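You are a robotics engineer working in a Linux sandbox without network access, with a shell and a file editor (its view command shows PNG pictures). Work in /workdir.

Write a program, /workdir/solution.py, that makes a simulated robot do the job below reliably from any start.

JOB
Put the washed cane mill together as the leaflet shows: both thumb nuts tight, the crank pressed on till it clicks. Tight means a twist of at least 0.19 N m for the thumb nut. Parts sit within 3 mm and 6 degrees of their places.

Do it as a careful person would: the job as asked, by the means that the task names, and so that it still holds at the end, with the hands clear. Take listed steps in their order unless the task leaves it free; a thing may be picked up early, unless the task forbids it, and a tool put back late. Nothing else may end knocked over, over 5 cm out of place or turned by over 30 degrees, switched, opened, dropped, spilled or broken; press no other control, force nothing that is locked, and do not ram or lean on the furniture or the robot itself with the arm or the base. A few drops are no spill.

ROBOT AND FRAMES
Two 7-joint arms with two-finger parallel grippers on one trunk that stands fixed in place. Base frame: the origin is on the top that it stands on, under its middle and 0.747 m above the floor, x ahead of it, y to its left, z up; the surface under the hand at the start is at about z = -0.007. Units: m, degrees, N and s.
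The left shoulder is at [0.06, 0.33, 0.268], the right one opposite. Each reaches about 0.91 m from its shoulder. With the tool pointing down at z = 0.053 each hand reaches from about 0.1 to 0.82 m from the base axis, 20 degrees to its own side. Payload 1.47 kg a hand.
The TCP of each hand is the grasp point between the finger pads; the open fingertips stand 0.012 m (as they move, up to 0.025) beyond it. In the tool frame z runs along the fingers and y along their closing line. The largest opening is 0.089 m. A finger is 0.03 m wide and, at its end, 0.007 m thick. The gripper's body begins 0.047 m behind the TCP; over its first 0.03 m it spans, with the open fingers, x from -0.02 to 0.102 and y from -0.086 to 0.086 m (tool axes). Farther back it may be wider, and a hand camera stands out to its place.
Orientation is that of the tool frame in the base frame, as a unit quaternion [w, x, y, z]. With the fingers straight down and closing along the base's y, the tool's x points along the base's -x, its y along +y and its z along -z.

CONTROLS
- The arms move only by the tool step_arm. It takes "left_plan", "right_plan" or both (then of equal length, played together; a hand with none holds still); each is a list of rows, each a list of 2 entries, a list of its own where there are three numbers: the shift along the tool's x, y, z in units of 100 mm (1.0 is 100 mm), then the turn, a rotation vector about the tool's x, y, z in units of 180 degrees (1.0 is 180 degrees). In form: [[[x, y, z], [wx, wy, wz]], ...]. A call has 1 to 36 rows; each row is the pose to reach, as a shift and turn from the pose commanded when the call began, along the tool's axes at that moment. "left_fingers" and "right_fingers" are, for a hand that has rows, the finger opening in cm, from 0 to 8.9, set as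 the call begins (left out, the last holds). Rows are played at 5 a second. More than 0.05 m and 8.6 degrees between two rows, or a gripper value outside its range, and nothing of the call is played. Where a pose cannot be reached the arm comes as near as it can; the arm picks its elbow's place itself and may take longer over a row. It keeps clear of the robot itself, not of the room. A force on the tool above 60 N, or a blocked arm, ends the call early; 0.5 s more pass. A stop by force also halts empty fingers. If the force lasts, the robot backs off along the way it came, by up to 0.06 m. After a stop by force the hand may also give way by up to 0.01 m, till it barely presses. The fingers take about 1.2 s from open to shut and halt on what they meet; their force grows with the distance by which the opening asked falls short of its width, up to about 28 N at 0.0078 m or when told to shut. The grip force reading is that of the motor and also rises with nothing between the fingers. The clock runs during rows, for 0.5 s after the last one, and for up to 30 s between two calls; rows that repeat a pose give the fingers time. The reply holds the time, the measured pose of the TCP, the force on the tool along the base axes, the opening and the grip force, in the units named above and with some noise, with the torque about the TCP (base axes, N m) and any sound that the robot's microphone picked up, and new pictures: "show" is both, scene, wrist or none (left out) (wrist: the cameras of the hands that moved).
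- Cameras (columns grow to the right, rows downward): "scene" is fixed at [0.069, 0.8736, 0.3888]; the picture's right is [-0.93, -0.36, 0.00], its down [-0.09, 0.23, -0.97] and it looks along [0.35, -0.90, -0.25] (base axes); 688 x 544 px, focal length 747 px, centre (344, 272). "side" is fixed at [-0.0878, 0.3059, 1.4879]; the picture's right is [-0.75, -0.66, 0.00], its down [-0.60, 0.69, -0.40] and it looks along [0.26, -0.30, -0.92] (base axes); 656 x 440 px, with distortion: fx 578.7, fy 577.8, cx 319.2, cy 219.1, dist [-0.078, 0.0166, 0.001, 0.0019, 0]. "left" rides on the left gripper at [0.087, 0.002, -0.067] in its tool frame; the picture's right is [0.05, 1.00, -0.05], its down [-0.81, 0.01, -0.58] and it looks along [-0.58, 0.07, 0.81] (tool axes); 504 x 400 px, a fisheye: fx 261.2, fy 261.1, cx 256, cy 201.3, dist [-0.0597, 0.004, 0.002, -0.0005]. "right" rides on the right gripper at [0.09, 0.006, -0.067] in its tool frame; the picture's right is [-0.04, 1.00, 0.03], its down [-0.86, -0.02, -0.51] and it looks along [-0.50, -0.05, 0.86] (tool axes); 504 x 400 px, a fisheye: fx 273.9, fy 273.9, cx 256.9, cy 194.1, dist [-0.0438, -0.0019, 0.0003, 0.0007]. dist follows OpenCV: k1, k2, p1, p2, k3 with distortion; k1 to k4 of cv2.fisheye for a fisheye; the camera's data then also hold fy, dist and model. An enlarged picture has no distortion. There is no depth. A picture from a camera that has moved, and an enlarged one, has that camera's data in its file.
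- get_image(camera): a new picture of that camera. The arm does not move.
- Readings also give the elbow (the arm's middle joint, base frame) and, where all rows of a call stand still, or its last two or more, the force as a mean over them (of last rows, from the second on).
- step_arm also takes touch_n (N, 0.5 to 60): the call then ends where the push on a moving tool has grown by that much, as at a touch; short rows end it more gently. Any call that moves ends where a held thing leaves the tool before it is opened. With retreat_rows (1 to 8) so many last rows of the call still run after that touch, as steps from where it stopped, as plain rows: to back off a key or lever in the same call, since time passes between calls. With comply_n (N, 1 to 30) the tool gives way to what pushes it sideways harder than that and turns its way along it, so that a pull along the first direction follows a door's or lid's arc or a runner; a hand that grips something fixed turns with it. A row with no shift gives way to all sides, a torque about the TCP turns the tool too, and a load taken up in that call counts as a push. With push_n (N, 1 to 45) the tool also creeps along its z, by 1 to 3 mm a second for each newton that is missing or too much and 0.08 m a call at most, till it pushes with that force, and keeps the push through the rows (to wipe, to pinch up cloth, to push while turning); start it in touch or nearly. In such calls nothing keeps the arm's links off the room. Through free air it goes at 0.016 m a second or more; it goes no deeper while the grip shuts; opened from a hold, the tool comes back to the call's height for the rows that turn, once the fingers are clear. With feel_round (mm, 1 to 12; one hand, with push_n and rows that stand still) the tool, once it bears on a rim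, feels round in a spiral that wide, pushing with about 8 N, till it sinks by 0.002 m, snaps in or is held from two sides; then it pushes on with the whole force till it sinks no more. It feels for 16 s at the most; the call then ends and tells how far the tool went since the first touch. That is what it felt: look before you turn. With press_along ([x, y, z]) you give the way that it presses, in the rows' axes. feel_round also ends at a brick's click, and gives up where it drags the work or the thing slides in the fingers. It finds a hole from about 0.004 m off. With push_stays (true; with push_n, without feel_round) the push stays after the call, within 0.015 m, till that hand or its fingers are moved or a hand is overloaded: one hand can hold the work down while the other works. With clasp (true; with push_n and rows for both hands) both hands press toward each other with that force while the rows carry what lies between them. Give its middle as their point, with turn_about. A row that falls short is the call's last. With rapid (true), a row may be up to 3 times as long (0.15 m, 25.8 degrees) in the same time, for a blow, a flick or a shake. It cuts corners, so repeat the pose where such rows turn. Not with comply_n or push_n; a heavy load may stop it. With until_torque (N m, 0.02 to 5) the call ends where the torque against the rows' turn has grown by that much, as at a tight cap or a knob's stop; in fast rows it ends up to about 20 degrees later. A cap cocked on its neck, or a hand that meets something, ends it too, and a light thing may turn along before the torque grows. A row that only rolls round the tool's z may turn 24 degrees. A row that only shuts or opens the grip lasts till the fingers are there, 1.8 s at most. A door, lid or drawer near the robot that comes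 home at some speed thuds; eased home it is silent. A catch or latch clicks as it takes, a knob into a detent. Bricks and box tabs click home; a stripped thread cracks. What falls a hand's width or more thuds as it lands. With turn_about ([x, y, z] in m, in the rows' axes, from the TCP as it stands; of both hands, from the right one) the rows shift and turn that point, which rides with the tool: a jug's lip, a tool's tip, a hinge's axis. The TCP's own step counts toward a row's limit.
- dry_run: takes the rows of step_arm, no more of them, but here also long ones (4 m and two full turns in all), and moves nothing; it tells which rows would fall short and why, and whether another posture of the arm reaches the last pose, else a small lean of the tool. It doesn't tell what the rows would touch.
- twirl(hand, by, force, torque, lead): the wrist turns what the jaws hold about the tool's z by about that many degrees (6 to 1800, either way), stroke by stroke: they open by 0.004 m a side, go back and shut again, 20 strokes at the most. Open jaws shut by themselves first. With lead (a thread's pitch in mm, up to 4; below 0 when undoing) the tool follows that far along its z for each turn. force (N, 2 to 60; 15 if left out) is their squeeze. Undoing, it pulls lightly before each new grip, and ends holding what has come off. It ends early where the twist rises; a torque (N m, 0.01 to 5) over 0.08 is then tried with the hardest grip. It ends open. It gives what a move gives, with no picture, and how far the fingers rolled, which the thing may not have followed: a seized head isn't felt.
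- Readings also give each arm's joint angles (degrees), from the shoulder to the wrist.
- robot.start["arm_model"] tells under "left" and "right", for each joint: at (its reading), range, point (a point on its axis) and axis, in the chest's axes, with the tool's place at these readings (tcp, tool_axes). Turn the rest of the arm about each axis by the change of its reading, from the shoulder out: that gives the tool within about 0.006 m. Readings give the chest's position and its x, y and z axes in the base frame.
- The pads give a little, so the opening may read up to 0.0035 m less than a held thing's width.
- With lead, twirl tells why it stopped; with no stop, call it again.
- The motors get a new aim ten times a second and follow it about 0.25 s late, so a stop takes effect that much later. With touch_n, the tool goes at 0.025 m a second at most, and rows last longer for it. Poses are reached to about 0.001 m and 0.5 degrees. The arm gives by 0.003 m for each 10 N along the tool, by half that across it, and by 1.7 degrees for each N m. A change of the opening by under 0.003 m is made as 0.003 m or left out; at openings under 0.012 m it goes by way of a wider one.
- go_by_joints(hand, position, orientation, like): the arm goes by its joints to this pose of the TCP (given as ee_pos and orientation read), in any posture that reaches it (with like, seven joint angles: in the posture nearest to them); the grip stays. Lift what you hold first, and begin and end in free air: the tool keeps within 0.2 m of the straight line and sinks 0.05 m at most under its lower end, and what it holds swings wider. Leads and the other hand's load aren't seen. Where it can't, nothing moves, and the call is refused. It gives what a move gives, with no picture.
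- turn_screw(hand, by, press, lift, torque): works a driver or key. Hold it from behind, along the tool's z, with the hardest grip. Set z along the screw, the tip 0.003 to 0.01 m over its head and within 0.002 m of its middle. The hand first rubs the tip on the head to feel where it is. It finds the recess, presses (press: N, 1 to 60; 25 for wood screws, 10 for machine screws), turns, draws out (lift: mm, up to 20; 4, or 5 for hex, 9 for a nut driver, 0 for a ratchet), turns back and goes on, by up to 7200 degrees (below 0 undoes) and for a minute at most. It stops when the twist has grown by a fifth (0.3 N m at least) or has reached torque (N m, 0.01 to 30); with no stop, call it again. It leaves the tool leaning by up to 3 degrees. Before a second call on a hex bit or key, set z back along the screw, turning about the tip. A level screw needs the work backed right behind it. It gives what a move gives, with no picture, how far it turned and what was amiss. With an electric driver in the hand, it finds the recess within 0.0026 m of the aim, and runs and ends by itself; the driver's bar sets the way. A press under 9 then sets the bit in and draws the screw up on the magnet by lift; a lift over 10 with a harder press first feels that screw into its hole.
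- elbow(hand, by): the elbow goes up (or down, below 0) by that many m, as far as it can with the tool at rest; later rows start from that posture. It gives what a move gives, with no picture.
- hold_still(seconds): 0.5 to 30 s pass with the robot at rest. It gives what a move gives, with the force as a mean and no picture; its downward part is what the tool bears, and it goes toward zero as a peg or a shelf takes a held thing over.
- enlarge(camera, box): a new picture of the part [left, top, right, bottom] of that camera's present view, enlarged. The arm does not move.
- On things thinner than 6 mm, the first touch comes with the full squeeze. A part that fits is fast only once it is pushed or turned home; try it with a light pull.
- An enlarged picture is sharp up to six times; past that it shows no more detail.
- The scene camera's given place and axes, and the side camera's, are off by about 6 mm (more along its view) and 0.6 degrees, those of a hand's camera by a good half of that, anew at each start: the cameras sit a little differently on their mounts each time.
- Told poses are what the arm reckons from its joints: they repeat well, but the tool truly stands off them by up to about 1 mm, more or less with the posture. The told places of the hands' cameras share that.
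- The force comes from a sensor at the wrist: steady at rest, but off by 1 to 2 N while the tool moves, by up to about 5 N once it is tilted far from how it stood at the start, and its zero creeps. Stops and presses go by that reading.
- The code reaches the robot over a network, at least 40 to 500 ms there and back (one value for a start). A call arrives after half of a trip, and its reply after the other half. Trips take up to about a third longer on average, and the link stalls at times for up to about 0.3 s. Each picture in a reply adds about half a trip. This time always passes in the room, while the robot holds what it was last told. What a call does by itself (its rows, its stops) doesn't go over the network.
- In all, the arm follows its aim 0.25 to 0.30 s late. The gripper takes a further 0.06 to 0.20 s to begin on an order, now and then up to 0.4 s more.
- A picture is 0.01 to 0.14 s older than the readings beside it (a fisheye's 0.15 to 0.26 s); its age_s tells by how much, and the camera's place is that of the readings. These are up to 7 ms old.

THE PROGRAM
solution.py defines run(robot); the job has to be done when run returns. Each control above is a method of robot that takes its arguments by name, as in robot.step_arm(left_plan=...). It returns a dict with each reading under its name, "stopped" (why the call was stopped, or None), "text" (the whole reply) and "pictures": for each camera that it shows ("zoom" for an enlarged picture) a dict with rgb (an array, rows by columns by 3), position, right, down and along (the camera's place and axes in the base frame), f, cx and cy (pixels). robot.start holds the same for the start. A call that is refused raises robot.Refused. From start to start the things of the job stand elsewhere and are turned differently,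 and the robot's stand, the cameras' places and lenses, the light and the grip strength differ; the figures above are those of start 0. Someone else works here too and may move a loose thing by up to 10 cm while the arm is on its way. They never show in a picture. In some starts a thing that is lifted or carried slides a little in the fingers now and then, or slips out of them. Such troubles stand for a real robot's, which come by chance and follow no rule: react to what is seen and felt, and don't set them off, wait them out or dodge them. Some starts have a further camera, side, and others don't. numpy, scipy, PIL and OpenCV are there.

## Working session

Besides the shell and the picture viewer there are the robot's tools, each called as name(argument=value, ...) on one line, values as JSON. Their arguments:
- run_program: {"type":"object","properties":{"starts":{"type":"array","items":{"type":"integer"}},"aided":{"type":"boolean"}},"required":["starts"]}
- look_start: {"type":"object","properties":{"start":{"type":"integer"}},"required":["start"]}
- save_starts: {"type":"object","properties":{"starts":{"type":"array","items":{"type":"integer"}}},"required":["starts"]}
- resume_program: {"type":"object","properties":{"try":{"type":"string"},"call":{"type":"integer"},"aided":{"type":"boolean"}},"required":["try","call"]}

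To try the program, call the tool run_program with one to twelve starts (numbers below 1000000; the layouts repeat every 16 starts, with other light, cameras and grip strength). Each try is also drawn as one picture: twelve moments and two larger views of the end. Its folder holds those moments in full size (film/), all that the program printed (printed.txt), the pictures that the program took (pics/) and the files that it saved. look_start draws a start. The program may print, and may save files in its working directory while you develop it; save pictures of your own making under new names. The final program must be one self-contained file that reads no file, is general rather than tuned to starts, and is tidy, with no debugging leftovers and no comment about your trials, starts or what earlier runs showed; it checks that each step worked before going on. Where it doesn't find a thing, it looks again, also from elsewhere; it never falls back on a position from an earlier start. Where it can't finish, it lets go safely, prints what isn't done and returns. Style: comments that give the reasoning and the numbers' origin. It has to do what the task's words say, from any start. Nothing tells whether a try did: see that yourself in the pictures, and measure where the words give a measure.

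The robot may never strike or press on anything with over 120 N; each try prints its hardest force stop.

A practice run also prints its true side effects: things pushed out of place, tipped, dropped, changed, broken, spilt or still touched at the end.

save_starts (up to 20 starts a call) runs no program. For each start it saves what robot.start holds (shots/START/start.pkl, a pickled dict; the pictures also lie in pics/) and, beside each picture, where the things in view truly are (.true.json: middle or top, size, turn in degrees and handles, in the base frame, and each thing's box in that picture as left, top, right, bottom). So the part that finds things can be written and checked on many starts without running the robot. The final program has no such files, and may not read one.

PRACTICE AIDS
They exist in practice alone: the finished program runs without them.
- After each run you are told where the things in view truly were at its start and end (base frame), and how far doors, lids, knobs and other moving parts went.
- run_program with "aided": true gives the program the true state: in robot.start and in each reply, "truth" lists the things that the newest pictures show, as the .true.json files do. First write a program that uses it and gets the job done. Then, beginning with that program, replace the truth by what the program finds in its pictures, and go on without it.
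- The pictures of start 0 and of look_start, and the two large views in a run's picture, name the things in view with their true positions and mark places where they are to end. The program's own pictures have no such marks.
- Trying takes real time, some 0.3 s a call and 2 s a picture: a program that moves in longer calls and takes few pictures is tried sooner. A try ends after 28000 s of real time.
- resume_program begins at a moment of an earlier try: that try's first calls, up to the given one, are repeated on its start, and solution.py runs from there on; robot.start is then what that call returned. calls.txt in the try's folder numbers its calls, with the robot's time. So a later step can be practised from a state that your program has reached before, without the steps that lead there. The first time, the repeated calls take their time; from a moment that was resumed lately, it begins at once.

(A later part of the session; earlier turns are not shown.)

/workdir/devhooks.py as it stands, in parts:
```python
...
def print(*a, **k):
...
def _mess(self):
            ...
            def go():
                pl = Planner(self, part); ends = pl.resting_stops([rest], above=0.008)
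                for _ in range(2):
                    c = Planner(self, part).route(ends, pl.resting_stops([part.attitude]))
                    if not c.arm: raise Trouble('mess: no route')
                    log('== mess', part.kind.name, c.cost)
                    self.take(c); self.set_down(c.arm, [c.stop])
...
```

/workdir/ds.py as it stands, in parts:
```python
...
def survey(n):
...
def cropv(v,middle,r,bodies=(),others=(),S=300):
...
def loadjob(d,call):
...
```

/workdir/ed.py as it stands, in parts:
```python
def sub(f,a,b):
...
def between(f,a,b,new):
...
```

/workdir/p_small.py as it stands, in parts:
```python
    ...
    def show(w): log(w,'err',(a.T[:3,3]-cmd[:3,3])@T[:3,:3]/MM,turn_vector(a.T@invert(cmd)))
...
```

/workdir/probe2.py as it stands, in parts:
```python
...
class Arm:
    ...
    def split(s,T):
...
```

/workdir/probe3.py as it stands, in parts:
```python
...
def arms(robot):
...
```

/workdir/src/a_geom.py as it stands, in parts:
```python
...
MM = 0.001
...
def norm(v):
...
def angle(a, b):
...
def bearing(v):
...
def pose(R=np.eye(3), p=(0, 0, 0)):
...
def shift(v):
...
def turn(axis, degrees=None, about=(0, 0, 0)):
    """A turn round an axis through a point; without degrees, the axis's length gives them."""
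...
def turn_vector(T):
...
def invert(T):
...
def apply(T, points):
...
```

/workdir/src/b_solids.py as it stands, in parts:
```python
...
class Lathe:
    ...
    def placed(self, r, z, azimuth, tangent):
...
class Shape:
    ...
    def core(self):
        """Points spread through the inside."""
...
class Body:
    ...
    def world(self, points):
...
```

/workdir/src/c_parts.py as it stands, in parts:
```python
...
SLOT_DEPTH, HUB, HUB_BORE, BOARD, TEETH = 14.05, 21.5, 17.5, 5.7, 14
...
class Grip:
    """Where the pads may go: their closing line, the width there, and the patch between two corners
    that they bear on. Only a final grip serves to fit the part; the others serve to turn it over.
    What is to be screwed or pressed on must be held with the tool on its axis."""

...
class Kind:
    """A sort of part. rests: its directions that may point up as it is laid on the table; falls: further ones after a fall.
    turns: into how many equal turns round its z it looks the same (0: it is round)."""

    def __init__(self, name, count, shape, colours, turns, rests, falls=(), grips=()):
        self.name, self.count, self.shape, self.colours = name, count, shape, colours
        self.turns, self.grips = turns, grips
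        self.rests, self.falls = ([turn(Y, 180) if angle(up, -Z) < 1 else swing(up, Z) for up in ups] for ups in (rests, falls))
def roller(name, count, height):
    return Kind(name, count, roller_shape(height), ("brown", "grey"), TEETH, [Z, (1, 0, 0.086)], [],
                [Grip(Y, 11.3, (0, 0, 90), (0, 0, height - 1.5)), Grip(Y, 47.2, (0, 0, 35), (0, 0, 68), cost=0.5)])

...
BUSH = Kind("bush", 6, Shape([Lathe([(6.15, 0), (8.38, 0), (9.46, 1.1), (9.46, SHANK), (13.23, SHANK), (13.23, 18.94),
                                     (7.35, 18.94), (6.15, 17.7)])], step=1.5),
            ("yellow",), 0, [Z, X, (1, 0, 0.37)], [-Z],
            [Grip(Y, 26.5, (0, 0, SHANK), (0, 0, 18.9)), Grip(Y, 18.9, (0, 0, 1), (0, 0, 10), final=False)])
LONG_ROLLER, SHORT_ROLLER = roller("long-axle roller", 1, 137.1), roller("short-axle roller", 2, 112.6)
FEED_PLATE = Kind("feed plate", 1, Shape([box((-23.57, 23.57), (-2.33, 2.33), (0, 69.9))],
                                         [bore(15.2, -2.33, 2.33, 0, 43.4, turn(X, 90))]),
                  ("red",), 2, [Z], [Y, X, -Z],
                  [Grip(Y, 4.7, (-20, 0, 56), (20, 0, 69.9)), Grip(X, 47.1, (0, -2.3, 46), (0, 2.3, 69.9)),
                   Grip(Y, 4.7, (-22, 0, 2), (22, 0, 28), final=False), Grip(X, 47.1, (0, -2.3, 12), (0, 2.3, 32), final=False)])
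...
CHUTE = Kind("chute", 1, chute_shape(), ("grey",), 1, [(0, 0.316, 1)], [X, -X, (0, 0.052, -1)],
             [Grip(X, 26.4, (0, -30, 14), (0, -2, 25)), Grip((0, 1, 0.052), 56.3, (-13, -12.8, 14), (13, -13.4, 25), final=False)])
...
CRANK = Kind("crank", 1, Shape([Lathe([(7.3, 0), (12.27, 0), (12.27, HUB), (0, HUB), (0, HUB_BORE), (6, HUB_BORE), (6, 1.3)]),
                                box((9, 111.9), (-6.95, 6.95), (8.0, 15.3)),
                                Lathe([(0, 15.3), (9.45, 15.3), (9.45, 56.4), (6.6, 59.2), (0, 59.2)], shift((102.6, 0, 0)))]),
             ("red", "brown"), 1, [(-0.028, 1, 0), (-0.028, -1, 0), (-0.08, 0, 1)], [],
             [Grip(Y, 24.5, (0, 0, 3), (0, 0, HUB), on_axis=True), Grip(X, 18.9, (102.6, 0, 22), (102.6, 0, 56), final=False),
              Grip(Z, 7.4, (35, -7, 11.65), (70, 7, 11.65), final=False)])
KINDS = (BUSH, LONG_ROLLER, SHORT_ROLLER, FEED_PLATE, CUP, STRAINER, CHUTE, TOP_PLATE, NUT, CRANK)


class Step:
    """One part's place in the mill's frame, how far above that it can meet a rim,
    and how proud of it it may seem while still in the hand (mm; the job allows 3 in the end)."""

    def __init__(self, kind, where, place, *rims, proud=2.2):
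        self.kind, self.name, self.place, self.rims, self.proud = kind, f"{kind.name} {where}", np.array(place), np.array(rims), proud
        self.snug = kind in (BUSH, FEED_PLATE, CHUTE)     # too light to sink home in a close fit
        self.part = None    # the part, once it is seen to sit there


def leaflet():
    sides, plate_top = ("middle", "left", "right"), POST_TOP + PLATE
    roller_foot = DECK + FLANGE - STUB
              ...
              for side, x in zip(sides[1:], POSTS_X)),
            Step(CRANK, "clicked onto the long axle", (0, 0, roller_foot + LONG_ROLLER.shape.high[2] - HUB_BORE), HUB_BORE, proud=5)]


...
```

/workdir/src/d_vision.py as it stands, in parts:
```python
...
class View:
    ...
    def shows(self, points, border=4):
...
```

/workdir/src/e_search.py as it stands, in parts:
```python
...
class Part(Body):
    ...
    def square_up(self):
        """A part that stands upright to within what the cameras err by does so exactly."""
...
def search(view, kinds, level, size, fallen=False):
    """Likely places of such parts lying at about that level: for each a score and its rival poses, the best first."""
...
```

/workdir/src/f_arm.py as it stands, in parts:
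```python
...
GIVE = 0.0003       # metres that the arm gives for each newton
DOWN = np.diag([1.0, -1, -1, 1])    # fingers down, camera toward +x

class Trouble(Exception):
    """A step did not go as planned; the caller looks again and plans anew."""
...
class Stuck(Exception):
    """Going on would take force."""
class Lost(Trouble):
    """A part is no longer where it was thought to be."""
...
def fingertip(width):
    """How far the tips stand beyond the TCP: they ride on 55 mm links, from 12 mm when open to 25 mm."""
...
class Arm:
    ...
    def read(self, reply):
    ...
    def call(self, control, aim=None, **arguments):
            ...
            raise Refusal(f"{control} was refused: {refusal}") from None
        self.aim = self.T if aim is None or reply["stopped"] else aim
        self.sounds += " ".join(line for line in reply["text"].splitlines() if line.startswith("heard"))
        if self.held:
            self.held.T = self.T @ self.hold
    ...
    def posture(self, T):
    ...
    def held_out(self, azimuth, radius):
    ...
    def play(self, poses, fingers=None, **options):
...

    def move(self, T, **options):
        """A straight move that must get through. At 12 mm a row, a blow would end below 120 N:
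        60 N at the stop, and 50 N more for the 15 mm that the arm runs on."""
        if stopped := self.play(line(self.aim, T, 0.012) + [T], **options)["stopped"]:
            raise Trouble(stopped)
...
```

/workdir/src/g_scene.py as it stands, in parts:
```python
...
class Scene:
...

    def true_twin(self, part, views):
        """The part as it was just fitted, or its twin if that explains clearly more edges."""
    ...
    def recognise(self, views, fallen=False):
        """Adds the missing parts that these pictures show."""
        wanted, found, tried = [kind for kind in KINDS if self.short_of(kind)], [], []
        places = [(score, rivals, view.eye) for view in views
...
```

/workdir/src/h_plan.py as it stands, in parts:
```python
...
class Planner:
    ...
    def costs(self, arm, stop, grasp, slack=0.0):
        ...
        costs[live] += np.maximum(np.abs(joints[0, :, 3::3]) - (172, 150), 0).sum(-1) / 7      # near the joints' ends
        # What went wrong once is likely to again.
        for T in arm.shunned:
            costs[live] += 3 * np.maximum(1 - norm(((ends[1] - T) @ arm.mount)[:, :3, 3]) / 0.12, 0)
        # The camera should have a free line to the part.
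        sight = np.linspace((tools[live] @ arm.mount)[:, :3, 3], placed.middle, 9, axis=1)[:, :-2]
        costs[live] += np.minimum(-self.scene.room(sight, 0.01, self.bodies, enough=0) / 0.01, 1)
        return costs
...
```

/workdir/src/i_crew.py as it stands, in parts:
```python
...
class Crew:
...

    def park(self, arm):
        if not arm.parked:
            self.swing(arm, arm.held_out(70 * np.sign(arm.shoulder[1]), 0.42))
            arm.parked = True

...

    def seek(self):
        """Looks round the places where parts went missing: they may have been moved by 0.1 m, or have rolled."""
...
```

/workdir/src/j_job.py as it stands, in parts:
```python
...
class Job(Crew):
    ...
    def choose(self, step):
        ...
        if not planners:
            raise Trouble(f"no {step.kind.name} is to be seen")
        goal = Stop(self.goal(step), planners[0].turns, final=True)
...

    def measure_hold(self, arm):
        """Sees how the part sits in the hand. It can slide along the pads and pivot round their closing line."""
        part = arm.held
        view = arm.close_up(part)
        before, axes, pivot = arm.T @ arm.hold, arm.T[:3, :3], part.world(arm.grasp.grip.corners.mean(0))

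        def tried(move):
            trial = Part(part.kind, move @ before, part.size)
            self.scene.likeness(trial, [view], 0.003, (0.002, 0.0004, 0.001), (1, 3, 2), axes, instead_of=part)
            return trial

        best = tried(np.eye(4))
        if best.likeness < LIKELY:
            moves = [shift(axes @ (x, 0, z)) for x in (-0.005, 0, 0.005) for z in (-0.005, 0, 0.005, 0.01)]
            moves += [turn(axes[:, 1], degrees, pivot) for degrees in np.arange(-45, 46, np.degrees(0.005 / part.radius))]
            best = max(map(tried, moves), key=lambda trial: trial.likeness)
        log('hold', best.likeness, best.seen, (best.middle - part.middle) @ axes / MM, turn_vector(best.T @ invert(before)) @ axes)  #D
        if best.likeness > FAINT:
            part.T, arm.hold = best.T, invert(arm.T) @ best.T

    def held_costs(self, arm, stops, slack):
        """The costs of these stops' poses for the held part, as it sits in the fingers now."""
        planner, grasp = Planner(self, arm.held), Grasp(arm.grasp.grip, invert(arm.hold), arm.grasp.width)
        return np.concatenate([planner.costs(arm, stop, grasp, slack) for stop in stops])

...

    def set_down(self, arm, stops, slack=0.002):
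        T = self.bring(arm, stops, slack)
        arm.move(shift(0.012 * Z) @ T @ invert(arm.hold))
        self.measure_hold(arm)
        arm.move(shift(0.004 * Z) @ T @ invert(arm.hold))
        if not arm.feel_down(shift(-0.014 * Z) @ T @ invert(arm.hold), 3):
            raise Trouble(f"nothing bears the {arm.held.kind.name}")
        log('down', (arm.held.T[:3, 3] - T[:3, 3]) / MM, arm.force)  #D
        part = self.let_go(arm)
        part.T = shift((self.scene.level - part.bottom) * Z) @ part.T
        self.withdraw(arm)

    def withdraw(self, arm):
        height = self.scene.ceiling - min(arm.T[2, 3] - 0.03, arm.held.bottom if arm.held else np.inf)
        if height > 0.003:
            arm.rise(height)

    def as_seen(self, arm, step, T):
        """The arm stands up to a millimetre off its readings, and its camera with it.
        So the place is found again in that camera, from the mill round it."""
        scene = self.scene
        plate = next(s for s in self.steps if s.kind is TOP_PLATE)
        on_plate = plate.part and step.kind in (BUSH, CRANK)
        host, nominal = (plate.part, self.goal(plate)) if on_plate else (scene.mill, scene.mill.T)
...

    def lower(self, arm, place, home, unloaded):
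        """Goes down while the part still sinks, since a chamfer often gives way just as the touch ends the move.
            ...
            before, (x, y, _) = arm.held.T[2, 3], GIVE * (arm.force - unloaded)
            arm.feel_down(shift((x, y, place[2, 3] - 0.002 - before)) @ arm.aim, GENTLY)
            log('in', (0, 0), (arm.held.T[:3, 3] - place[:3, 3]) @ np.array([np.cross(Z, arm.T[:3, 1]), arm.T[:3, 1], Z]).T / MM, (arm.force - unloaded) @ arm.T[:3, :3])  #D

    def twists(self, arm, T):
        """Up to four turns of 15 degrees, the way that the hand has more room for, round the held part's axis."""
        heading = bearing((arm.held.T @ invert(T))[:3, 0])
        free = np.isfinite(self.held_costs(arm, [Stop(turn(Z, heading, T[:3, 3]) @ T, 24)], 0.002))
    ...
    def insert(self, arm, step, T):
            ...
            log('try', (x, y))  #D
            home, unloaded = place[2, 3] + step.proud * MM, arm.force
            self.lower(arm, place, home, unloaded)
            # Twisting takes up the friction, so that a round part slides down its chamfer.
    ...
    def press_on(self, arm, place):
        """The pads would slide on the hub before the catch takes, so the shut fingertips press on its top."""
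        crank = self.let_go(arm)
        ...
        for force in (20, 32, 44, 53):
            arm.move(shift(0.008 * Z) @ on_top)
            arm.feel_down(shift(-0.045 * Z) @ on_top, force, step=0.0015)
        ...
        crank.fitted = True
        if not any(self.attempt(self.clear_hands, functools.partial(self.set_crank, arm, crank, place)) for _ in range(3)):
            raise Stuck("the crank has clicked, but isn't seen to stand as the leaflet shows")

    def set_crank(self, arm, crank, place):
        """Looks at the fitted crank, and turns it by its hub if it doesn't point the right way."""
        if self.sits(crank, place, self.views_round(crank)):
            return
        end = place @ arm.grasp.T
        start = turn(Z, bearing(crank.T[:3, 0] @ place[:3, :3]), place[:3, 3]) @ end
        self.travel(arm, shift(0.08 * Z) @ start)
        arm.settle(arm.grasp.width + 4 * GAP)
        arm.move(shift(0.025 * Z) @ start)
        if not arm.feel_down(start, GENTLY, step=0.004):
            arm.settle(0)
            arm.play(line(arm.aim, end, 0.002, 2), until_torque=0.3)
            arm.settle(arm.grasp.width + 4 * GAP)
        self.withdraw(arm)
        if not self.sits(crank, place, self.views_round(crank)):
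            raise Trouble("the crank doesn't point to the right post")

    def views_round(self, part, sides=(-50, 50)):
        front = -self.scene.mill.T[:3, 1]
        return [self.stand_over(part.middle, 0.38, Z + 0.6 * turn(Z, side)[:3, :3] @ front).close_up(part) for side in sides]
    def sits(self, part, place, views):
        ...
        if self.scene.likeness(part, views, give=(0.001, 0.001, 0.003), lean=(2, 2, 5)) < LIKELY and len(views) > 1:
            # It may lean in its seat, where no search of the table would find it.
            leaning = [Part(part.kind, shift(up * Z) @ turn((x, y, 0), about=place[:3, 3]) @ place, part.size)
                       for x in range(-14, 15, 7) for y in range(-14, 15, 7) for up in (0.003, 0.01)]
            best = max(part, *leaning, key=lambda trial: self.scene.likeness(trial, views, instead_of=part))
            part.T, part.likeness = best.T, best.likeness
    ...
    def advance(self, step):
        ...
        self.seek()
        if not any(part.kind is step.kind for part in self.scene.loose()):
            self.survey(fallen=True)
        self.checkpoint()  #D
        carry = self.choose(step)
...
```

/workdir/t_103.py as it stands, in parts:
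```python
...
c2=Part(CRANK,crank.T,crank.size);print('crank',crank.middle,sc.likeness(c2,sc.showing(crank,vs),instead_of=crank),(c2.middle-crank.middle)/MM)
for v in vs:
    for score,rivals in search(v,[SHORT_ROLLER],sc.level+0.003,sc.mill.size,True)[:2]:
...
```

```bash
cd /workdir; awk '/== carry chute/{p=1} /== carry top/{p=0} p' runs/035_start15/log.txt | grep -v "home\|review\|locate" | cut -c1-130 | head -34; python3 vv.py 035_start15 459 463 465 470; cp v/a.png v/b.png; python3 vv.py 035_start14 343 346 349 352; cp v/a.png v/c.png; python3 -c "
import cv2,numpy as np
cv2.imwrite('v/a.png',np.vstack([cv2.imread('v/b.png'),cv2.imread('v/c.png')]))"; sed -n 176,196p runs/035_start14/log.txt | grep " hold " | cut -c1-130
```

```text
[570s c426 cpu63] == carry chute in the small slot | chute [ 380.83 -635.61   14.45] right cost 12.0 w 26.4 lean 3.32 17.54 [ 0.5 
[585s c435 cpu63] closed 27.3 for 27.23 [ 0.  -0.4  0.6]
[590s c437 cpu63] hold 0.64 104 [-0.9   0.03  0.37] [-0.   -0.63 -0.  ]
[593s c440 cpu63] hold 0.82 102 [0.34 0.05 0.24] [ 0.46 -1.15  0.35]
[598s c442 cpu63] hold 0.79 105 [ 0.26 -0.07 -0.46] [-0.01  0.19 -0.06]
[601s c444 cpu63] down [ 0.32 -0.43  0.74] [-0.2 -0.4  0.8]
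[606s c446 cpu65] == carry chute in the small slot | chute [ 500.41 -140.4     3.12] left cost 7.14 w 26.4 lean 17.7 0.03 final
[628s c456 cpu65] closed 27.3 for 27.23 [-0.2  0.7  1.3]
[632s c458 cpu65] hold 0.57 104 [-1.08  0.47  1.41] [ 0.38 -0.99 -0.02]
[636s c461 cpu65] hold 0.75 101 [ 0.18 -0.37  0.25] [ 0.29 -1.38  0.05]
[641s c465 cpu66] hold 0.0 0 [-5.23  0.04 -5.13] [ 0.  0. -0.]
[641s c466 cpu66] host 0.0 0 [0. 0. 0.]
[643s c467 cpu66] try (0, 0)
[645s c468 cpu66] in (0, 0) [-0.19  0.92 13.57] [ 0.24 -0.39 -1.2 ]
[647s c469 cpu66] in (0, 0) [ 0.21  0.8  13.67] [ 0.06 -0.48 -1.7 ]
[647s c470 cpu66] hold 0.0 0 [-5.04 -0.29 -4.74] [-0.  0.  0.]
[648s c472 cpu66] hold 0.0 0 [-5.03 -0.17 -5.32] [-0. -0. -0.]
[648s c473 cpu66] host 0.0 0 [0. 0. 0.]
[650s c474 cpu66] try (1, 0)
[652s c475 cpu66] in (0, 0) [ 1.21  0.9  13.57] [-0.06  0.21 -0.9 ]
[654s c476 cpu66] in (0, 0) [ 1.59  1.03 13.62] [-0.07 -0.38 -0.81]
[654s c477 cpu67] hold 0.0 0 [-5.34 -0.02 -5.16] [0. 0. 0.]
[656s c479 cpu67] hold 0.0 0 [-4.92  0.16 -5.03] [ 0. -0.  0.]
[656s c480 cpu67] host 0.0 0 [0. 0. 0.]
[657s c481 cpu67] try (-1, 0)
[659s c482 cpu67] in (0, 0) [-0.52  0.89 13.54] [-0.07 -0.89 -0.91]
[661s c483 cpu67] in (0, 0) [-0.12  0.67 13.54] [-0.18 -0.69 -0.71]
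[661s c484 cpu67] hold 0.0 0 [-5.18 -0.08 -4.83] [-0.  0. -0.]
[662s c486 cpu68] hold 0.0 0 [-5.19  0.09 -4.87] [0. 0. 0.]
[662s c487 cpu68] host 0.0 0 [0. 0. 0.]
[664s c488 cpu68] try (2, 0)
[667s c489 cpu68] in (0, 0) [ 3.08  1.62 13.86] [ 0.05  0.52 -0.99]
[668s c490 cpu68] in (0, 0) [ 2.23  0.99 13.84] [-0.15  0.42 -1.3 ]
[668s c491 cpu68] hold 0.0 0 [-4.93  0.09 -5.01] [-0.  0.  0.]
[442s c346 cpu47] hold 0.2 236 [-35.49   0.14   4.99] [  0.86 -44.81   2.75]
[450s c349 cpu49] hold 0.26 236 [-34.89  -0.12   4.66] [  1.03 -44.56   2.29]
[456s c353 cpu51] hold 0.81 285 [-3.83 -0.06  4.55] [ 2.2  -4.96  4.38]
[464s c357 cpu51] hold 0.81 277 [-0.38 -0.35  0.28] [ 0.12 -0.07  0.07]
```

View /workdir/v/a.png

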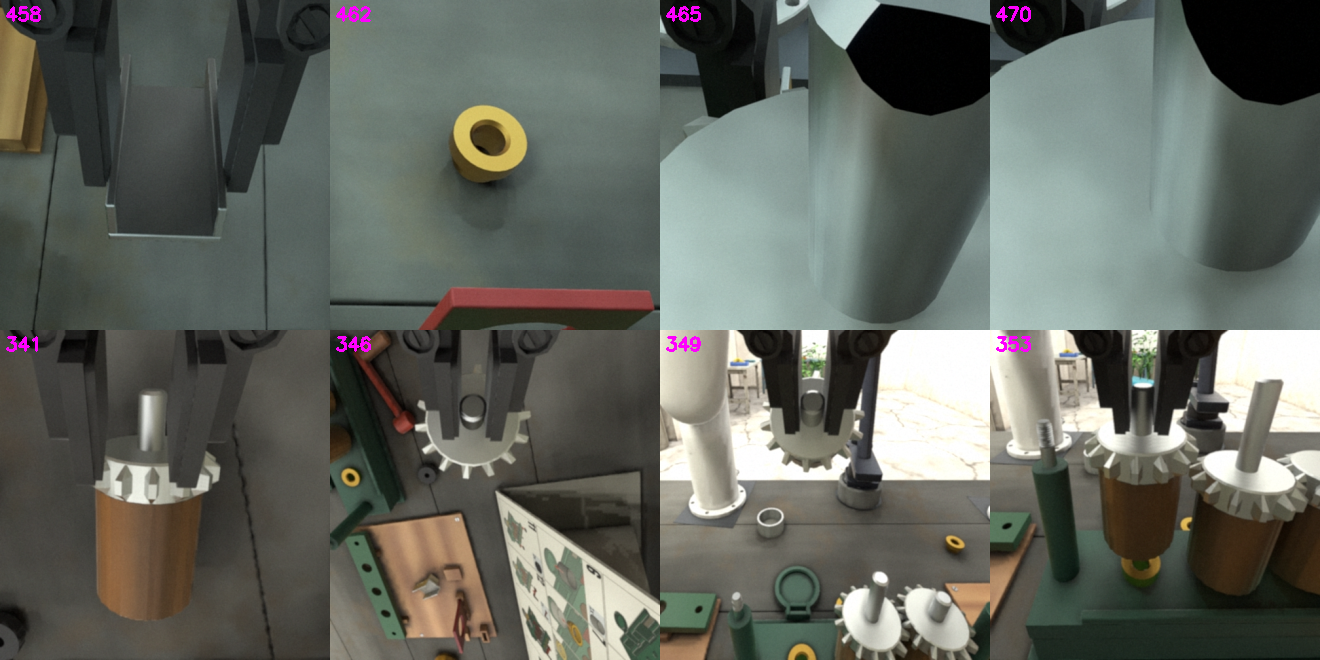

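```bash
cd /workdir; python3 - <<'E'
import glob,re,numpy as np,json
R=[]
for f in glob.glob('runs/03[35]_*/replies.txt'):
    J={};t0=0
    for l in open(f):
        n,side,ctl=l.split()[:3]
        j=json.loads(re.search(side+r'_joint angles: (\[.*?\])',l).group(1));t=float(re.search(r' t: ([\d.]+)',l).group(1))
        if ctl=='go_by_joints' and side in J: R.append((abs(j[0]-J[side][0]),t-t0,abs(j[2])))
        J[side]=j;t0=t
R=np.array(R)
for a in range(0,180,15):
    m=(R[:,0]>=a)&(R[:,0]<a+15)
    if m.any(): print(a,m.sum(),np.percentile(R[m,1],[10,50,90]).round(1),np.percentile(R[m,2],[50,100]))
E
grep -c REFUSED runs/03[35]_*/log.txt | tr '\n' ' ' | sed 's/runs\///g;s/\/log.txt//g'; grep -h "go_by_joints" runs/035_start14/replies.txt | tail -1 | sed 's/.*head pan//' | cut -c1-400; python3 -c "
import pickle;print(pickle.load(open('shots/0/start.pkl','rb'))['arm_model']['left']['range'])"
```

```text
0 1054 [1.6 2.3 3.8] [ 1.35 18.6 ]
15 518 [1.7 2.5 3.7] [ 0.95 22.2 ]
30 409 [1.8 2.5 4.4] [0.8 9.4]
45 267 [2.  2.8 4.6] [ 1. 37.]
60 224 [2.3 3.  4.5] [ 0.7 17.6]
75 95 [2.6 3.4 9.2] [0.9 5.2]
90 132 [2.7 3.3 4.5] [ 2.05 28.6 ]
105 201 [3.1 3.4 4.5] [ 2.4 13.7]
120 271 [3.4 3.8 5. ] [ 2.6 13.1]
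135 162 [ 3.6  3.9 27.8] [ 2.6 20.2]
150 26 [3.9 4.2 4.6] [2.4 3.9]
165 4 [4.2 4.6 4.7] [2.15 2.8 ]
033_start0:0 033_start103:0 033_start12:5 033_start13:2 033_start14:0 033_start15:0 033_start27:0 033_start5:0 033_start6:10 033_start9:0 035_start101:5 035_start103:0 035_start104:0 035_start14:18 035_start15:0 035_start18:0 035_start19:0 035_start27:0 035_start30:0 035_start43:0 , tilt: [-5.7, 59.8]
[[-175.0, 175.0], [-116.0, 118.0], [-175.0, 175.0], [-3.0, 181.0], [-175.0, 175.0], [-95.0, 178.0], [-175.0, 175.0]]
```

```bash
cd /workdir; export OPENBLAS_NUM_THREADS=1; cat ed.py; grep -n "core" src/b_solids.py; python3 - <<'E'
from ed import *
# --- parts
sub('c_parts','''    What is to be screwed or pressed on must be held with the tool on its axis."""''','''    What is to be screwed on must be held with the tool on its axis."""''')
sub('c_parts','''    turns: into how many equal turns round its z it looks the same (0: it is round)."""

    def __init__(self, name, count, shape, colours, turns, rests, falls=(), grips=()):''','''    turns: into how many equal turns round its z it looks the same (0: it is round). weight: in N, by the wrist's sensor."""

    def __init__(self, name, count, shape, colours, turns, rests, falls=(), grips=(), weight=0.3):''')
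sub('c_parts','self.turns, self.grips = turns, grips','self.turns, self.grips, self.weight = turns, grips, weight')
sub('c_parts','Grip(Y, 47.2, (0, 0, 35), (0, 0, 68), cost=0.5)])','Grip(Y, 47.2, (0, 0, 40), (0, 0, 68), cost=0.5)], weight=2.6)')
between('c_parts','             [Grip(Y, 24.5, (0, 0, 3), (0, 0, HUB), on_axis=True)','KINDS = (','''             [Grip(Y, 13.9, (22, 0, 8), (54, 0, 15.3)), Grip(X, 18.9, (102.6, 0, 22), (102.6, 0, 56), final=False),
              Grip(Z, 7.4, (35, -7, 11.65), (70, 7, 11.65), final=False), Grip(Y, 13.9, (56, 0, 8), (88, 0, 15.3), final=False)], weight=0.8)
''')
E
grep -n -A3 'Grip(Z, 7.4' src/c_parts.py | cut -c1-100; cat src/d_vision.py | sed -n '/^def fit/,$p'
```

```text
def sub(f,a,b):
    f='/workdir/src/'+f+'.py' if '/' not in f else f
    s=open(f).read(); assert s.count(a)==1,(f,a,s.count(a)); open(f,'w').write(s.replace(a,b))
def between(f,a,b,new):
    f='/workdir/src/'+f+'.py'
    s=open(f).read(); i=s.index(a); j=s.index(b,i); open(f,'w').write(s[:i]+new+s[j:])
145:    def core(self):
107:              Grip(Z, 7.4, (35, -7, 11.65), (70, 7, 11.65), final=False), Grip(Y, 13.9, (56, 0, 
108-KINDS = (BUSH, LONG_ROLLER, SHORT_ROLLER, FEED_PLATE, CUP, STRAINER, CHUTE, TOP_PLATE, NUT, CRAN
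109-
110-
def fit(body, views, others=(), reach=0.004, give=(0.01,) * 3, lean=(10.0,) * 3, axes=np.eye(3)):
    """Moves the body so that its edges lie on those in the pictures; returns the share of them that do,
    in the direction where it is least: a plank's joint or a board's rim bears out one direction alone.

    give (m) and lean (degrees), along and round `axes`, say how far the first guess may be off."""
    guess, pivot, count = body.T, body.middle, 6 + 2 * len(views)
    # Pictures from different postures disagree by 0.15 % of their distance, so each may slide that far.
    slides = np.repeat([0.0015 * view.f if len(views) > 1 else 0.01 for view in views], 2)
    stiffness, slid = 1 / np.r_[give, np.radians(lean), slides] ** 2, np.zeros(len(slides))
    reaches = [reach * 0.55 ** i for i in range(9) if reach * 0.55 ** i > 0.0007] + [0.0005, 0.0005]
    edges, seen_at = [], None
    body.support = body.seen = body.evidence = 0
    for reach in reaches:
        if seen_at is None or norm(apply(body.T - seen_at, body.shape.corners * MM)).max() > 0.004:
            edges, seen_at = [view.edges_of(body, others) for view in views], body.T
        rows = []
        for i, (view, (points, tangents)) in enumerate(zip(views, edges)):
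            if len(points) > 5:
                world, J = body.world(points), np.zeros((len(points), count))
                offset, contrast, across, slope = view.find_edges(world, tangents @ body.T[:3, :3].T, reach,
                                                                  slid[2 * i:2 * i + 2])
                # An edge is good to half a pixel, and the drawing to 0.1 mm.
                scale = view.pixels_per_metre(world)
                noise = np.hypot(0.5, 0.0001 * scale)
                J[:, :3], J[:, 3:6], J[:, 6 + 2 * i:8 + 2 * i] = slope @ axes, np.cross(world - body.middle, slope) @ axes, across
                rows.append(np.column_stack([J / noise[:, None], offset / noise, contrast,
                                             np.maximum(reach * scale / noise, 4)]))
        if not rows:
            return 0.0
        rows = np.vstack(rows)
        J, (offset, contrast, limit) = rows[:, :count], rows[:, count:].T
        gone = np.r_[(body.middle - pivot) @ axes, np.radians(turn_vector(body.T @ invert(guess))) @ axes, slid]
        move = np.zeros(count)
        for tight in (1.2, 0.8, 0.6, 0.6):
            weight = contrast / (contrast + 10) * np.maximum(1 - ((offset - J @ move) / (tight * limit)) ** 2, 0) ** 2
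            # Neighbouring points err together, and coarse rounds are less sure than fine ones.
            weight *= 0.2 * (4 / limit) ** 2
            move = np.linalg.solve((J.T * weight) @ J + np.diag(stiffness), (J.T * weight) @ offset - stiffness * gone)
        body.T = shift(axes @ move[:3]) @ turn(axes @ np.degrees(move[3:6]), about=body.middle) @ body.T
        slid += move[6:]
    found, normals = (contrast > 0) & (np.abs(offset - J @ move) < 2.5), unit(J[:, :3])
    slack = 0.12 * len(found) * np.eye(3)
    shares = np.linalg.solve(normals.T @ normals + slack, normals[found].T @ normals[found] + found.mean() * slack)
    body.support, body.seen = np.linalg.eigvals(shares).real.min(), len(found)
    body.evidence = 2 * found.sum() - len(found)
    return body.support
```

```bash
cd /workdir; export OPENBLAS_NUM_THREADS=1; python3 - <<'E'
from ed import *
# --- steps
between('c_parts','class Step:','def leaflet','''class Step:
    """One part's place in the mill's frame and, in mm above that: where it can meet a rim, what the hand aims for,
    and how proud it may seem while still in the hand (the job allows 3 in the end)."""

    def __init__(self, kind, where, place, *rims, aim=-2, proud=2.2):
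        self.kind, self.name, self.place = kind, f"{kind.name} {where}", np.array(place)
        self.rims, self.aim, self.proud = np.array(rims), aim, proud
        self.snug = kind in (BUSH, FEED_PLATE, CHUTE)     # too light to sink home in a close fit
        self.part = None    # the part, once it is seen to sit there


''')
sub('c_parts','''            Step(CRANK, "clicked onto the long axle", (0, 0, roller_foot + LONG_ROLLER.shape.high[2] - HUB_BORE), HUB_BORE, proud=5)]''',
'''            Step(CRANK, "clicked onto the long axle", (0, 0, roller_foot + LONG_ROLLER.shape.high[2] - HUB_BORE),
                 HUB_BORE, aim=6, proud=12)]''')
# --- arm
sub('f_arm','''    def move(self, T, **options):
        """A straight move that must get through. At 12 mm a row, a blow would end below 120 N:
        60 N at the stop, and 50 N more for the 15 mm that the arm runs on."""
''','''    def move(self, T):
        """A straight move that must get through. At 12 mm a row, a blow would end below 120 N:
        60 N at the stop, and 50 N more for the 15 mm that the arm runs on. On the way down, a touch ends it."""
        options = {"touch_n": WARILY} if T[2, 3] < self.aim[2, 3] - 0.002 else {}
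''')
sub('f_arm','''            self.aim = self.T
            raise Trouble("the arm fell short''','''            self.aim = self.T
            self.shunned.append(T)
            raise Trouble("the arm fell short''')
sub('f_arm','''DOWN = np.diag''','''WARILY = 8          # newtons: four times what the sensor errs by on the move
DOWN = np.diag''')
# --- plan
sub('h_plan','''norm(((ends[1] - T) @ arm.mount)[:, :3, 3]) / 0.12, 0)''','''norm(((ends - T) @ arm.mount)[..., :3, 3]).min(0) / 0.12, 0)''')
sub('h_plan','''        costs[live] += np.minimum(-self.scene.room(sight''','''        costs[live] += (1 + 2 * stop.final) * np.minimum(-self.scene.room(sight''')
sub('h_plan','''        # What went wrong once''','''        # From about 0.04 N m round their closing line, a part sags between the pads.
        lever = np.cross(placed.world(placed.shape.core.mean(0)) - placed.world(grasp.grip.corners.mean(0)), Z)
        costs[live] += (self.part.kind.weight * (tools[live][:, :3, 1] @ lever) / 0.03) ** 2
        # What went wrong once''')
# --- scene
sub('g_scene','''    def true_twin(self''','''    def still_there(self, part, views):
        """False if the pictures show the part's place without it. If it has shifted a little, that is noted."""
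        if not (views := self.showing(part, views, 0.7)):
            return True
        seen = Part(part.kind, part.T, part.size)
        self.likeness(seen, views, give=(0.005, 0.005, 0.001), lean=(2, 2, 10), instead_of=part)
        if seen.likeness < LIKELY or norm(seen.middle - part.middle) > 0.002: log('review', part.kind.name, seen.likeness, 'was', part.likeness, (seen.middle - part.middle) / MM)  #D
        if seen.likeness > LIKELY:
            part.T = seen.T
            part.square_up()
        # In the hand's shadow a dark part shows only faintly.
        return seen.likeness > FAINT / 2

    def true_twin(self''')
sub('g_scene','''        """Adds the missing parts that these pictures show."""
''','''        """Adds the missing parts that these pictures show. What fell may have knocked others aside, so those are checked first."""
        for part in self.loose():
            if not self.still_there(part, views):
                self.forget(part)
''')
between('i_crew','        scene = self.scene\n        for part in scene.loose():\n            skin','    def seek','''        for part in self.scene.loose():
            skin = part.world(part.shape.skin)
            if part not in without and norm((skin - point)[:, :2]).min() < 0.13 and arm.faces(skin).all():
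                if not self.scene.still_there(part, [arm.close_up(part)]):
                    raise Lost(part, "isn't where it was seen")

''')
sub('i_crew','''    def park(self, arm):
        if not arm.parked:
            self.swing(arm, arm.held_out(70 *''','''    def park(self, arm):
        """Turned out a little further than sideways, the arm also has its shoulder's bulge out of the other's way."""
        if not arm.parked:
            self.swing(arm, arm.held_out(105 *''')
# --- job
between('j_job','    def measure_hold','    def held_costs','''    def measure_hold(self, arm):
        """Sees how the part sits in the hand. It can slide along the pads and pivot round their closing line."""
        part, views = arm.held, [arm.close_up(arm.held)]
        part.T = arm.T @ arm.hold
        axes, pivot = arm.T[:3, :3], part.world(arm.grasp.grip.corners.mean(0))

        def tried(T, freedom=1):
            trial = Part(part.kind, T, part.size)
            self.scene.likeness(trial, views, 0.003 * freedom, (0.002 * freedom, 0.0004, 0.001 * freedom ** 2), (1, 3 * freedom, 2), axes, part)
            return trial

        best = tried(part.T)
        if best.likeness < LIKELY and best.seen:
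            reach = norm(part.world(part.shape.hull) - pivot).max()
            views = [arm.look(apply(pose(axes, pivot), reach * np.array([(-1, 0, 0), (0.6, 0, 0.4), (0, 0, 1), (0, 0.5, 0), (0, -0.5, 0)])))]
            moves = [shift(axes @ (x, 0, z)) for x in (-0.005, 0, 0.005) for z in (-0.005, 0, 0.005, 0.01)]
            moves += [turn(axes[:, 1], degrees, pivot) for degrees in np.arange(-120, 121, np.degrees(0.008 / reach))]
            trials = [tried(move @ part.T, freedom) for move in moves for freedom in (1, 2)]
            best = tried(max(trials, key=lambda trial: (trial.likeness - FAINT / 2) * np.sqrt(trial.seen)).T)
        log('hold', best.likeness, best.seen, (best.middle - part.middle) @ axes / MM, turn_vector(best.T @ invert(part.T)) @ axes)  #D
        if best.likeness > FAINT:
            part.T, arm.hold = best.T, invert(arm.T) @ best.T

''')
between('j_job','    def set_down','    def withdraw','''    def set_down(self, arm, stops, slack=0.002):
        part, T = arm.held, self.bring(arm, stops, slack)
        early = arm.feel_down(shift(0.012 * Z) @ T @ invert(arm.hold), GENTLY, step=0.005)
        if not early:
            arm.settle()
            self.measure_hold(arm)
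            arm.move(shift(0.004 * Z) @ T @ invert(arm.hold))
            if not arm.feel_down(shift(-0.014 * Z) @ T @ invert(arm.hold), 3):
                raise Trouble(f"nothing bears the {part.kind.name}")
        elif part.bottom > self.scene.level + 2 * part.radius:
            arm.shunned.append(arm.aim)
            raise Trouble(f"something is in the {part.kind.name}'s way")
        log('down', (arm.held.T[:3, 3] - T[:3, 3]) / MM, arm.force)  #D
        self.let_go(arm)
        part.T = shift((self.scene.level - part.bottom) * Z) @ part.T
        self.withdraw(arm)
        if early:
            raise Lost(part, "hung lower in the fingers than it seemed")

''')
sub('j_job','''    def lower(self, arm, place, home, unloaded):''','''    def lower(self, arm, aim, home, unloaded):''')
sub('j_job','''shift((x, y, place[2, 3] - 0.002 - before))''','''shift((x, y, aim - before))''')
between('j_job',"            log('in', (0, 0)","\n\n    def twists","            log('in', (arm.held.T[2, 3] - home) / MM, (arm.force - unloaded) @ arm.T[:3, :3])  #D")
s=open('src/j_job.py').read().replace('self.lower(arm, place, home, unloaded)','self.lower(arm, aim, home, unloaded)');open('src/j_job.py','w').write(s)
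sub('j_job','''            home, unloaded = place[2, 3] + step.proud * MM, arm.force''','''            aim, home, unloaded = place[2, 3] + step.aim * MM, place[2, 3] + step.proud * MM, arm.force''')
sub('j_job','''        """The pads would slide on the hub before the catch takes, so the shut fingertips press on its top."""''','''        """The crank has been threaded on by its arm. For a straight push, the shut fingertips press on top of its hub."""''')
sub('j_job','''            arm.move(shift(0.008 * Z) @ on_top)''','''            arm.move(shift(0.016 * Z) @ on_top)''')
between('j_job','    def set_crank','    def views_round','''    def set_crank(self, arm, crank, place):
        """Looks at the fitted crank. If it doesn't point the right way, the open fingers sweep it round, and shut to centre it."""
        if self.sits(crank, place, self.views_round(crank)):
            return
        if crank.likeness > FAINT:
            off = bearing(crank.T[:3, 0] @ place[:3, :3])
            arcs = [np.array([place @ turn(Z, degrees) @ arm.grasp.T @ flip for degrees in np.linspace(off, 0, int(abs(off) / 3) + 2)])
                    for flip in spins(2)]
            arc = min(arcs, key=lambda arc: np.abs(arm.posture(arc)[0][:, 6]).max())
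            self.travel(arm, shift(0.1 * Z) @ arc[0])
            arm.settle(arm.grasp.width + 4 * GAP)
            arm.move(arc[0])
            if not arm.play(arc[1:], touch_n=WARILY)["stopped"]:
                arm.settle(0)
                arm.settle(arm.grasp.width + 4 * GAP)
            self.withdraw(arm)
        raise Trouble("the crank didn't point to the right post")

''')
sub('j_job','''functools.partial(self.set_crank, arm, crank, place)) for _ in range(3))''','''functools.partial(self.set_crank, arm, crank, place)) for _ in range(4))''')
sub('j_job','''            # It may lean in its seat, where no search of the table would find it.
            leaning = [Part(part.kind, shift(up * Z) @ turn((x, y, 0), about=place[:3, 3]) @ place, part.size)
                       for x in range(-14, 15, 7) for y in range(-14, 15, 7) for up in (0.003, 0.01)]
            best = max(part, *leaning,''','''            # It may lean in its seat, or have swung round its axle, where no search of the table would find it.
            leans, headings = ([0], range(-180, 180, 4)) if part.kind is CRANK else (range(-14, 15, 7), [0])
            askew = [Part(part.kind, shift(up * Z) @ turn(degrees, about=place[:3, 3]) @ place, part.size)
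                     for degrees in itertools.product(leans, leans, headings) for up in (0.002, 0.009)]
            best = max(part, *askew,''')
sub('j_job','''        if not any(part.kind is step.kind for part in self.scene.loose()):
            self.survey(fallen=True)
''','''        for _ in range(2):
            if not any(part.kind is step.kind for part in self.scene.loose()):
                self.survey(fallen=True)
''')
sub('j_job','''raise Trouble(f"no {step.kind.name} is to be seen")''','''raise Stuck(f"no {step.kind.name} is to be seen")''')
E
grep -n "move(.*," src/*.py | grep -v "def " | grep "touch_n\|push_n" ; cat > t_hold.py <<'E'
from ds import *
np.set_printoptions(precision=2,suppress=True)
def log(*a): print(*[round(float(x),2) if isinstance(x,(float,np.floating)) else x for x in a])
for d,ck,kind,closed,calls,gi,pv in (('035_start14',333,SHORT_ROLLER,344,(346,349,353),0,None),('035_start27',287,SHORT_ROLLER,297,(299,302,305,310,316),0,None),('035_start30',779,CRANK,788,(790,793),0,(0,0,12))):
    d='runs/'+d
    for c in calls:
        job,step=loadjob(d,ck);v=views(d,c,c)[0];arm=job.arms[v.r['side']=='right']
        import re
        l=[l for l in open(d+'/replies.txt') if int(l.split()[0])==closed][0]
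        g=lambda k:json.loads(re.search(arm.side+'_'+k+r': (\[.*?\])',l).group(1))
        w,x,y,z=g('orientation');T0=pose(Rotation.from_quat([x,y,z,w]).as_matrix(),g('ee_pos'))
        part=min((p for p in job.scene.loose() if p.kind is kind),key=lambda p:norm(p.middle-T0[:3,3]))
        arm.held,arm.hold,arm.T=part,invert(T0)@part.T,v.r['T'];arm.grasp=Grasp(kind.grips[gi] if pv is None else Grip(Y,24,pv,pv),invert(arm.hold),0.012);arm.look=lambda p:v
        t=time.time();print(c,end=' ');job.measure_hold(arm)
    print(time.time()-t)
E
python3 t_hold.py
```

```text
346 349 353 8.62527871131897
299 302 305 310 316 5.743425130844116
790 793 2.9160399436950684
```

```bash
cd /workdir; export OPENBLAS_NUM_THREADS=1; sed -i 's/^for d,ck,kind/import ds; ds.log=log\nfor d,ck,kind/' t_hold.py; python3 t_hold.py; cat >> t_103.py <<'E'
import ds
ds.log=print
t=time.time();sc.recognise(views(d,297,322),True);print(time.time()-t,[k.name for k in KINDS if sc.short_of(k)])
sc.recognise(views(d,297,394),True);print([k.name for k in KINDS if sc.short_of(k)])
E
sed -i 's/^for v in vs:/for v in []:/' t_103.py; python3 t_103.py
```

```text
346 hold 0.56 157 [-45.45  -0.44   3.04] [ -0.54 -62.46   4.08]
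349 hold 0.42 155 [-42.53   0.07  -1.43] [ -0.24 -62.96  -0.23]
353 hold 0.8 283 [-2.65 -0.79  6.01] [ 2.12 -4.94  4.3 ]
8.147092819213867
299 hold 0.6 43 [1.08 0.01 0.51] [ 0.02 -0.39 -1.57]
302 hold 0.65 49 [ 2.96 -0.34  6.77] [-0.82  6.86 -2.29]
305 hold 0.79 228 [60.92 -1.15 21.3 ] [-0.7  86.49  0.19]
310 hold 0.79 203 [40.24 -1.24 16.14] [-0.56 57.87 -0.01]
316 hold 0.84 220 [33.89 -1.31 17.52] [-0.51 47.91  0.11]
5.930005311965942
790 hold 0.86 260 [-3.93  0.08 48.48] [ -1.1  -50.92  -1.24]
793 hold 0.36 51 [-60.19  -0.01  80.29] [  -1.12 -113.48   -0.73]
2.9058449268341064
crank [0.45 0.01 0.01] 0.041596412336806776 [ 1.22  1.68 -0.49]
review crank 0.039217750770996644 was 0.8660113059894692 [ 2.07  1.28 -0.08]
review bush 0.009353278137459576 was 0.8582282998363391 [-2.66  3.56  0.32]
found bush 0.7795336269235337 [339.89  80.34   8.24] tilt 0.0
found short-axle roller 0.7025495935503 [467.86 -37.03  34.62] tilt 68.8221788153287
9.730300664901733 ['crank']
found crank 0.8023774849349113 [470.9  -20.93  11.08] tilt 80.85240052174963
[]
```

```bash
cd /workdir; export OPENBLAS_NUM_THREADS=1; cat > t_new.py <<'E'
from ds import *
np.set_printoptions(precision=1,suppress=True)
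import ds
for d,c in eval(sys.argv[1]):
    job,step=loadjob('runs/'+d,c)
    job.views_round=lambda *a:[]
    for hop in range(4):
        t=time.time()
        try: carry=job.choose(step)
        except Trouble as e: print(d,e);break
        if hop==3: break
        p=carry.planner.part
        print(d,p.kind.name,carry.arm.side,round(carry.cost,1),'w',carry.grasp.grip.width,'lean',round(angle(carry.tool[:3,2],-Z)),round(angle((carry.stop.T@carry.grasp.T)[:3,2],-Z)),'tip',apply(carry.grasp.T,fingertip(carry.grasp.width)*Z)/MM,'x',carry.grasp.T[:3,0],'final' if carry.stop.final else carry.stop.T[:3,3]*1000,round(time.time()-t))
        if carry.stop.final: break
        p.T=carry.stop.T
E
python3 t_new.py "[('035_start14',333),('035_start14',818),('035_start27',287),('035_start27',511),('035_start15',426),('035_start18',325),('033_start9',310)]"; python3 - <<'E'
from ds import *
import ds
np.set_printoptions(precision=2,suppress=True)
d='runs/035_start30'
job,step=loadjob(d,1410); sc=job.scene
P=np.array([0.08,0,0.02])
vs=[v for v in views(d,1164,1300) if v.shows(P)]
ims=[]
for v in vs:
    ims.append(cropv(v,P,0.12,S=260)[::-1,::-1].copy())
    for score,rivals in search(v,[CRANK],sc.level+0.003,sc.mill.size,True)[:1]:
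        f=rivals[0]
        if norm(f.middle-P)<0.08:
            ok=sc.lay_down(f,v.eye)
            b=sc.examine(score,rivals,v.eye,vs)
            print(v.r['call'],round(float(score),2),len(rivals),ok,f.T[:3,3]/MM,b and (round(b.likeness,2),b.middle/MM,round(angle(b.T[:3,2],Z))))
cv2.imwrite('v/a.png',np.hstack(ims[::max(1,len(ims)//5)][:6])[...,::-1])
E
```

```text
035_start14 short-axle roller left 24.7 w 11.3 lean 57 30 tip [ -4.8   0.  100.4] x [-0.9  0.  -0.5] final 17
035_start14 crank left 14.2 w 18.9 lean 30 60 tip [105.3   0.   40. ] x [ 0.  -0.5  0.9] [406.5 500.    1. ] 3
035_start14 crank left 6.0 w 13.9 lean 5 0 tip [39.   0.   9.7] x [1. 0. 0.] final 0
035_start27 short-axle roller left 28.8 w 11.3 lean 29 60 tip [ -4.5   0.  108.8] x [-0.5  0.   0.9] [540.  -20.   -0.9] 17
035_start27 short-axle roller right 4.5 w 11.3 lean 0 0 tip [ 0.   0.  95.6] x [-1.  0. -0.] final 0
035_start27 chute right 15.7 w 26.4 lean 3 3 tip [  0.  -17.9  16. ] x [ 0.  -1.   0.3] [ 520.  -237.1   -0.3] 5
035_start27 chute left 11.2 w 26.4 lean 18 0 tip [ 0.  -5.7 18.4] x [0. 1. 0.] final 5
035_start15 chute right 14.0 w 26.4 lean 3 18 tip [  0.  -16.5  18.1] x [ 0. -1. -0.] [ 500.  -156.9   -6.2] 5
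035_start15 chute left 9.1 w 26.4 lean 18 0 tip [  0.  -11.   18.1] x [0. 1. 0.] final 2
035_start18 short-axle roller left 26.8 w 11.3 lean 56 30 tip [ 4.8  0.  98.7] x [-0.9  0.   0.5] final 17
033_start9 short-axle roller left 27.7 w 11.3 lean 56 30 tip [  0.    0.  100.7] x [-0.9  0.  -0.5] final 17
1167 0.7 2 False [61.58 18.6   0.91] None
1168 0.66 2 True [67.62 22.68 -2.81] None
1169 0.65 2 False [62.71 17.59  0.91] None
1174 0.68 2 True [59.45  6.78 35.65] None
1175 0.71 2 True [63.62  8.63 46.19] None
1177 0.69 2 True [51.81  5.99 35.99] None
1181 0.64 2 True [202.88   8.99   5.43] None
1182 0.63 2 True [203.32   3.23   4.77] None
1183 0.62 2 True [203.12  10.46   5.79] None
1184 0.64 2 True [203.15   8.96   5.34] None
1187 0.77 2 True [177.45   5.76  41.42] None
1188 0.8 2 True [178.79   4.91  40.79] None
1190 0.75 2 True [177.54   5.23  40.9 ] None
1197 0.48 4 True [159.47  20.5    6.75] None
1213 0.7 2 True [63.83  6.42 39.21] None
1214 0.72 2 True [60.28  7.54 39.25] None
1215 0.66 2 True [60.54  7.31 39.3 ] None
1243 0.57 4 True [61.11  6.85 37.36] None
1244 0.59 4 True [70.57  5.7  44.56] None
1245 0.35 2 True [149.28 -20.5   51.75] None
1285 0.72 2 True [57.    9.66 40.42] None
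1286 0.74 2 True [175.05  10.14  34.34] None
```

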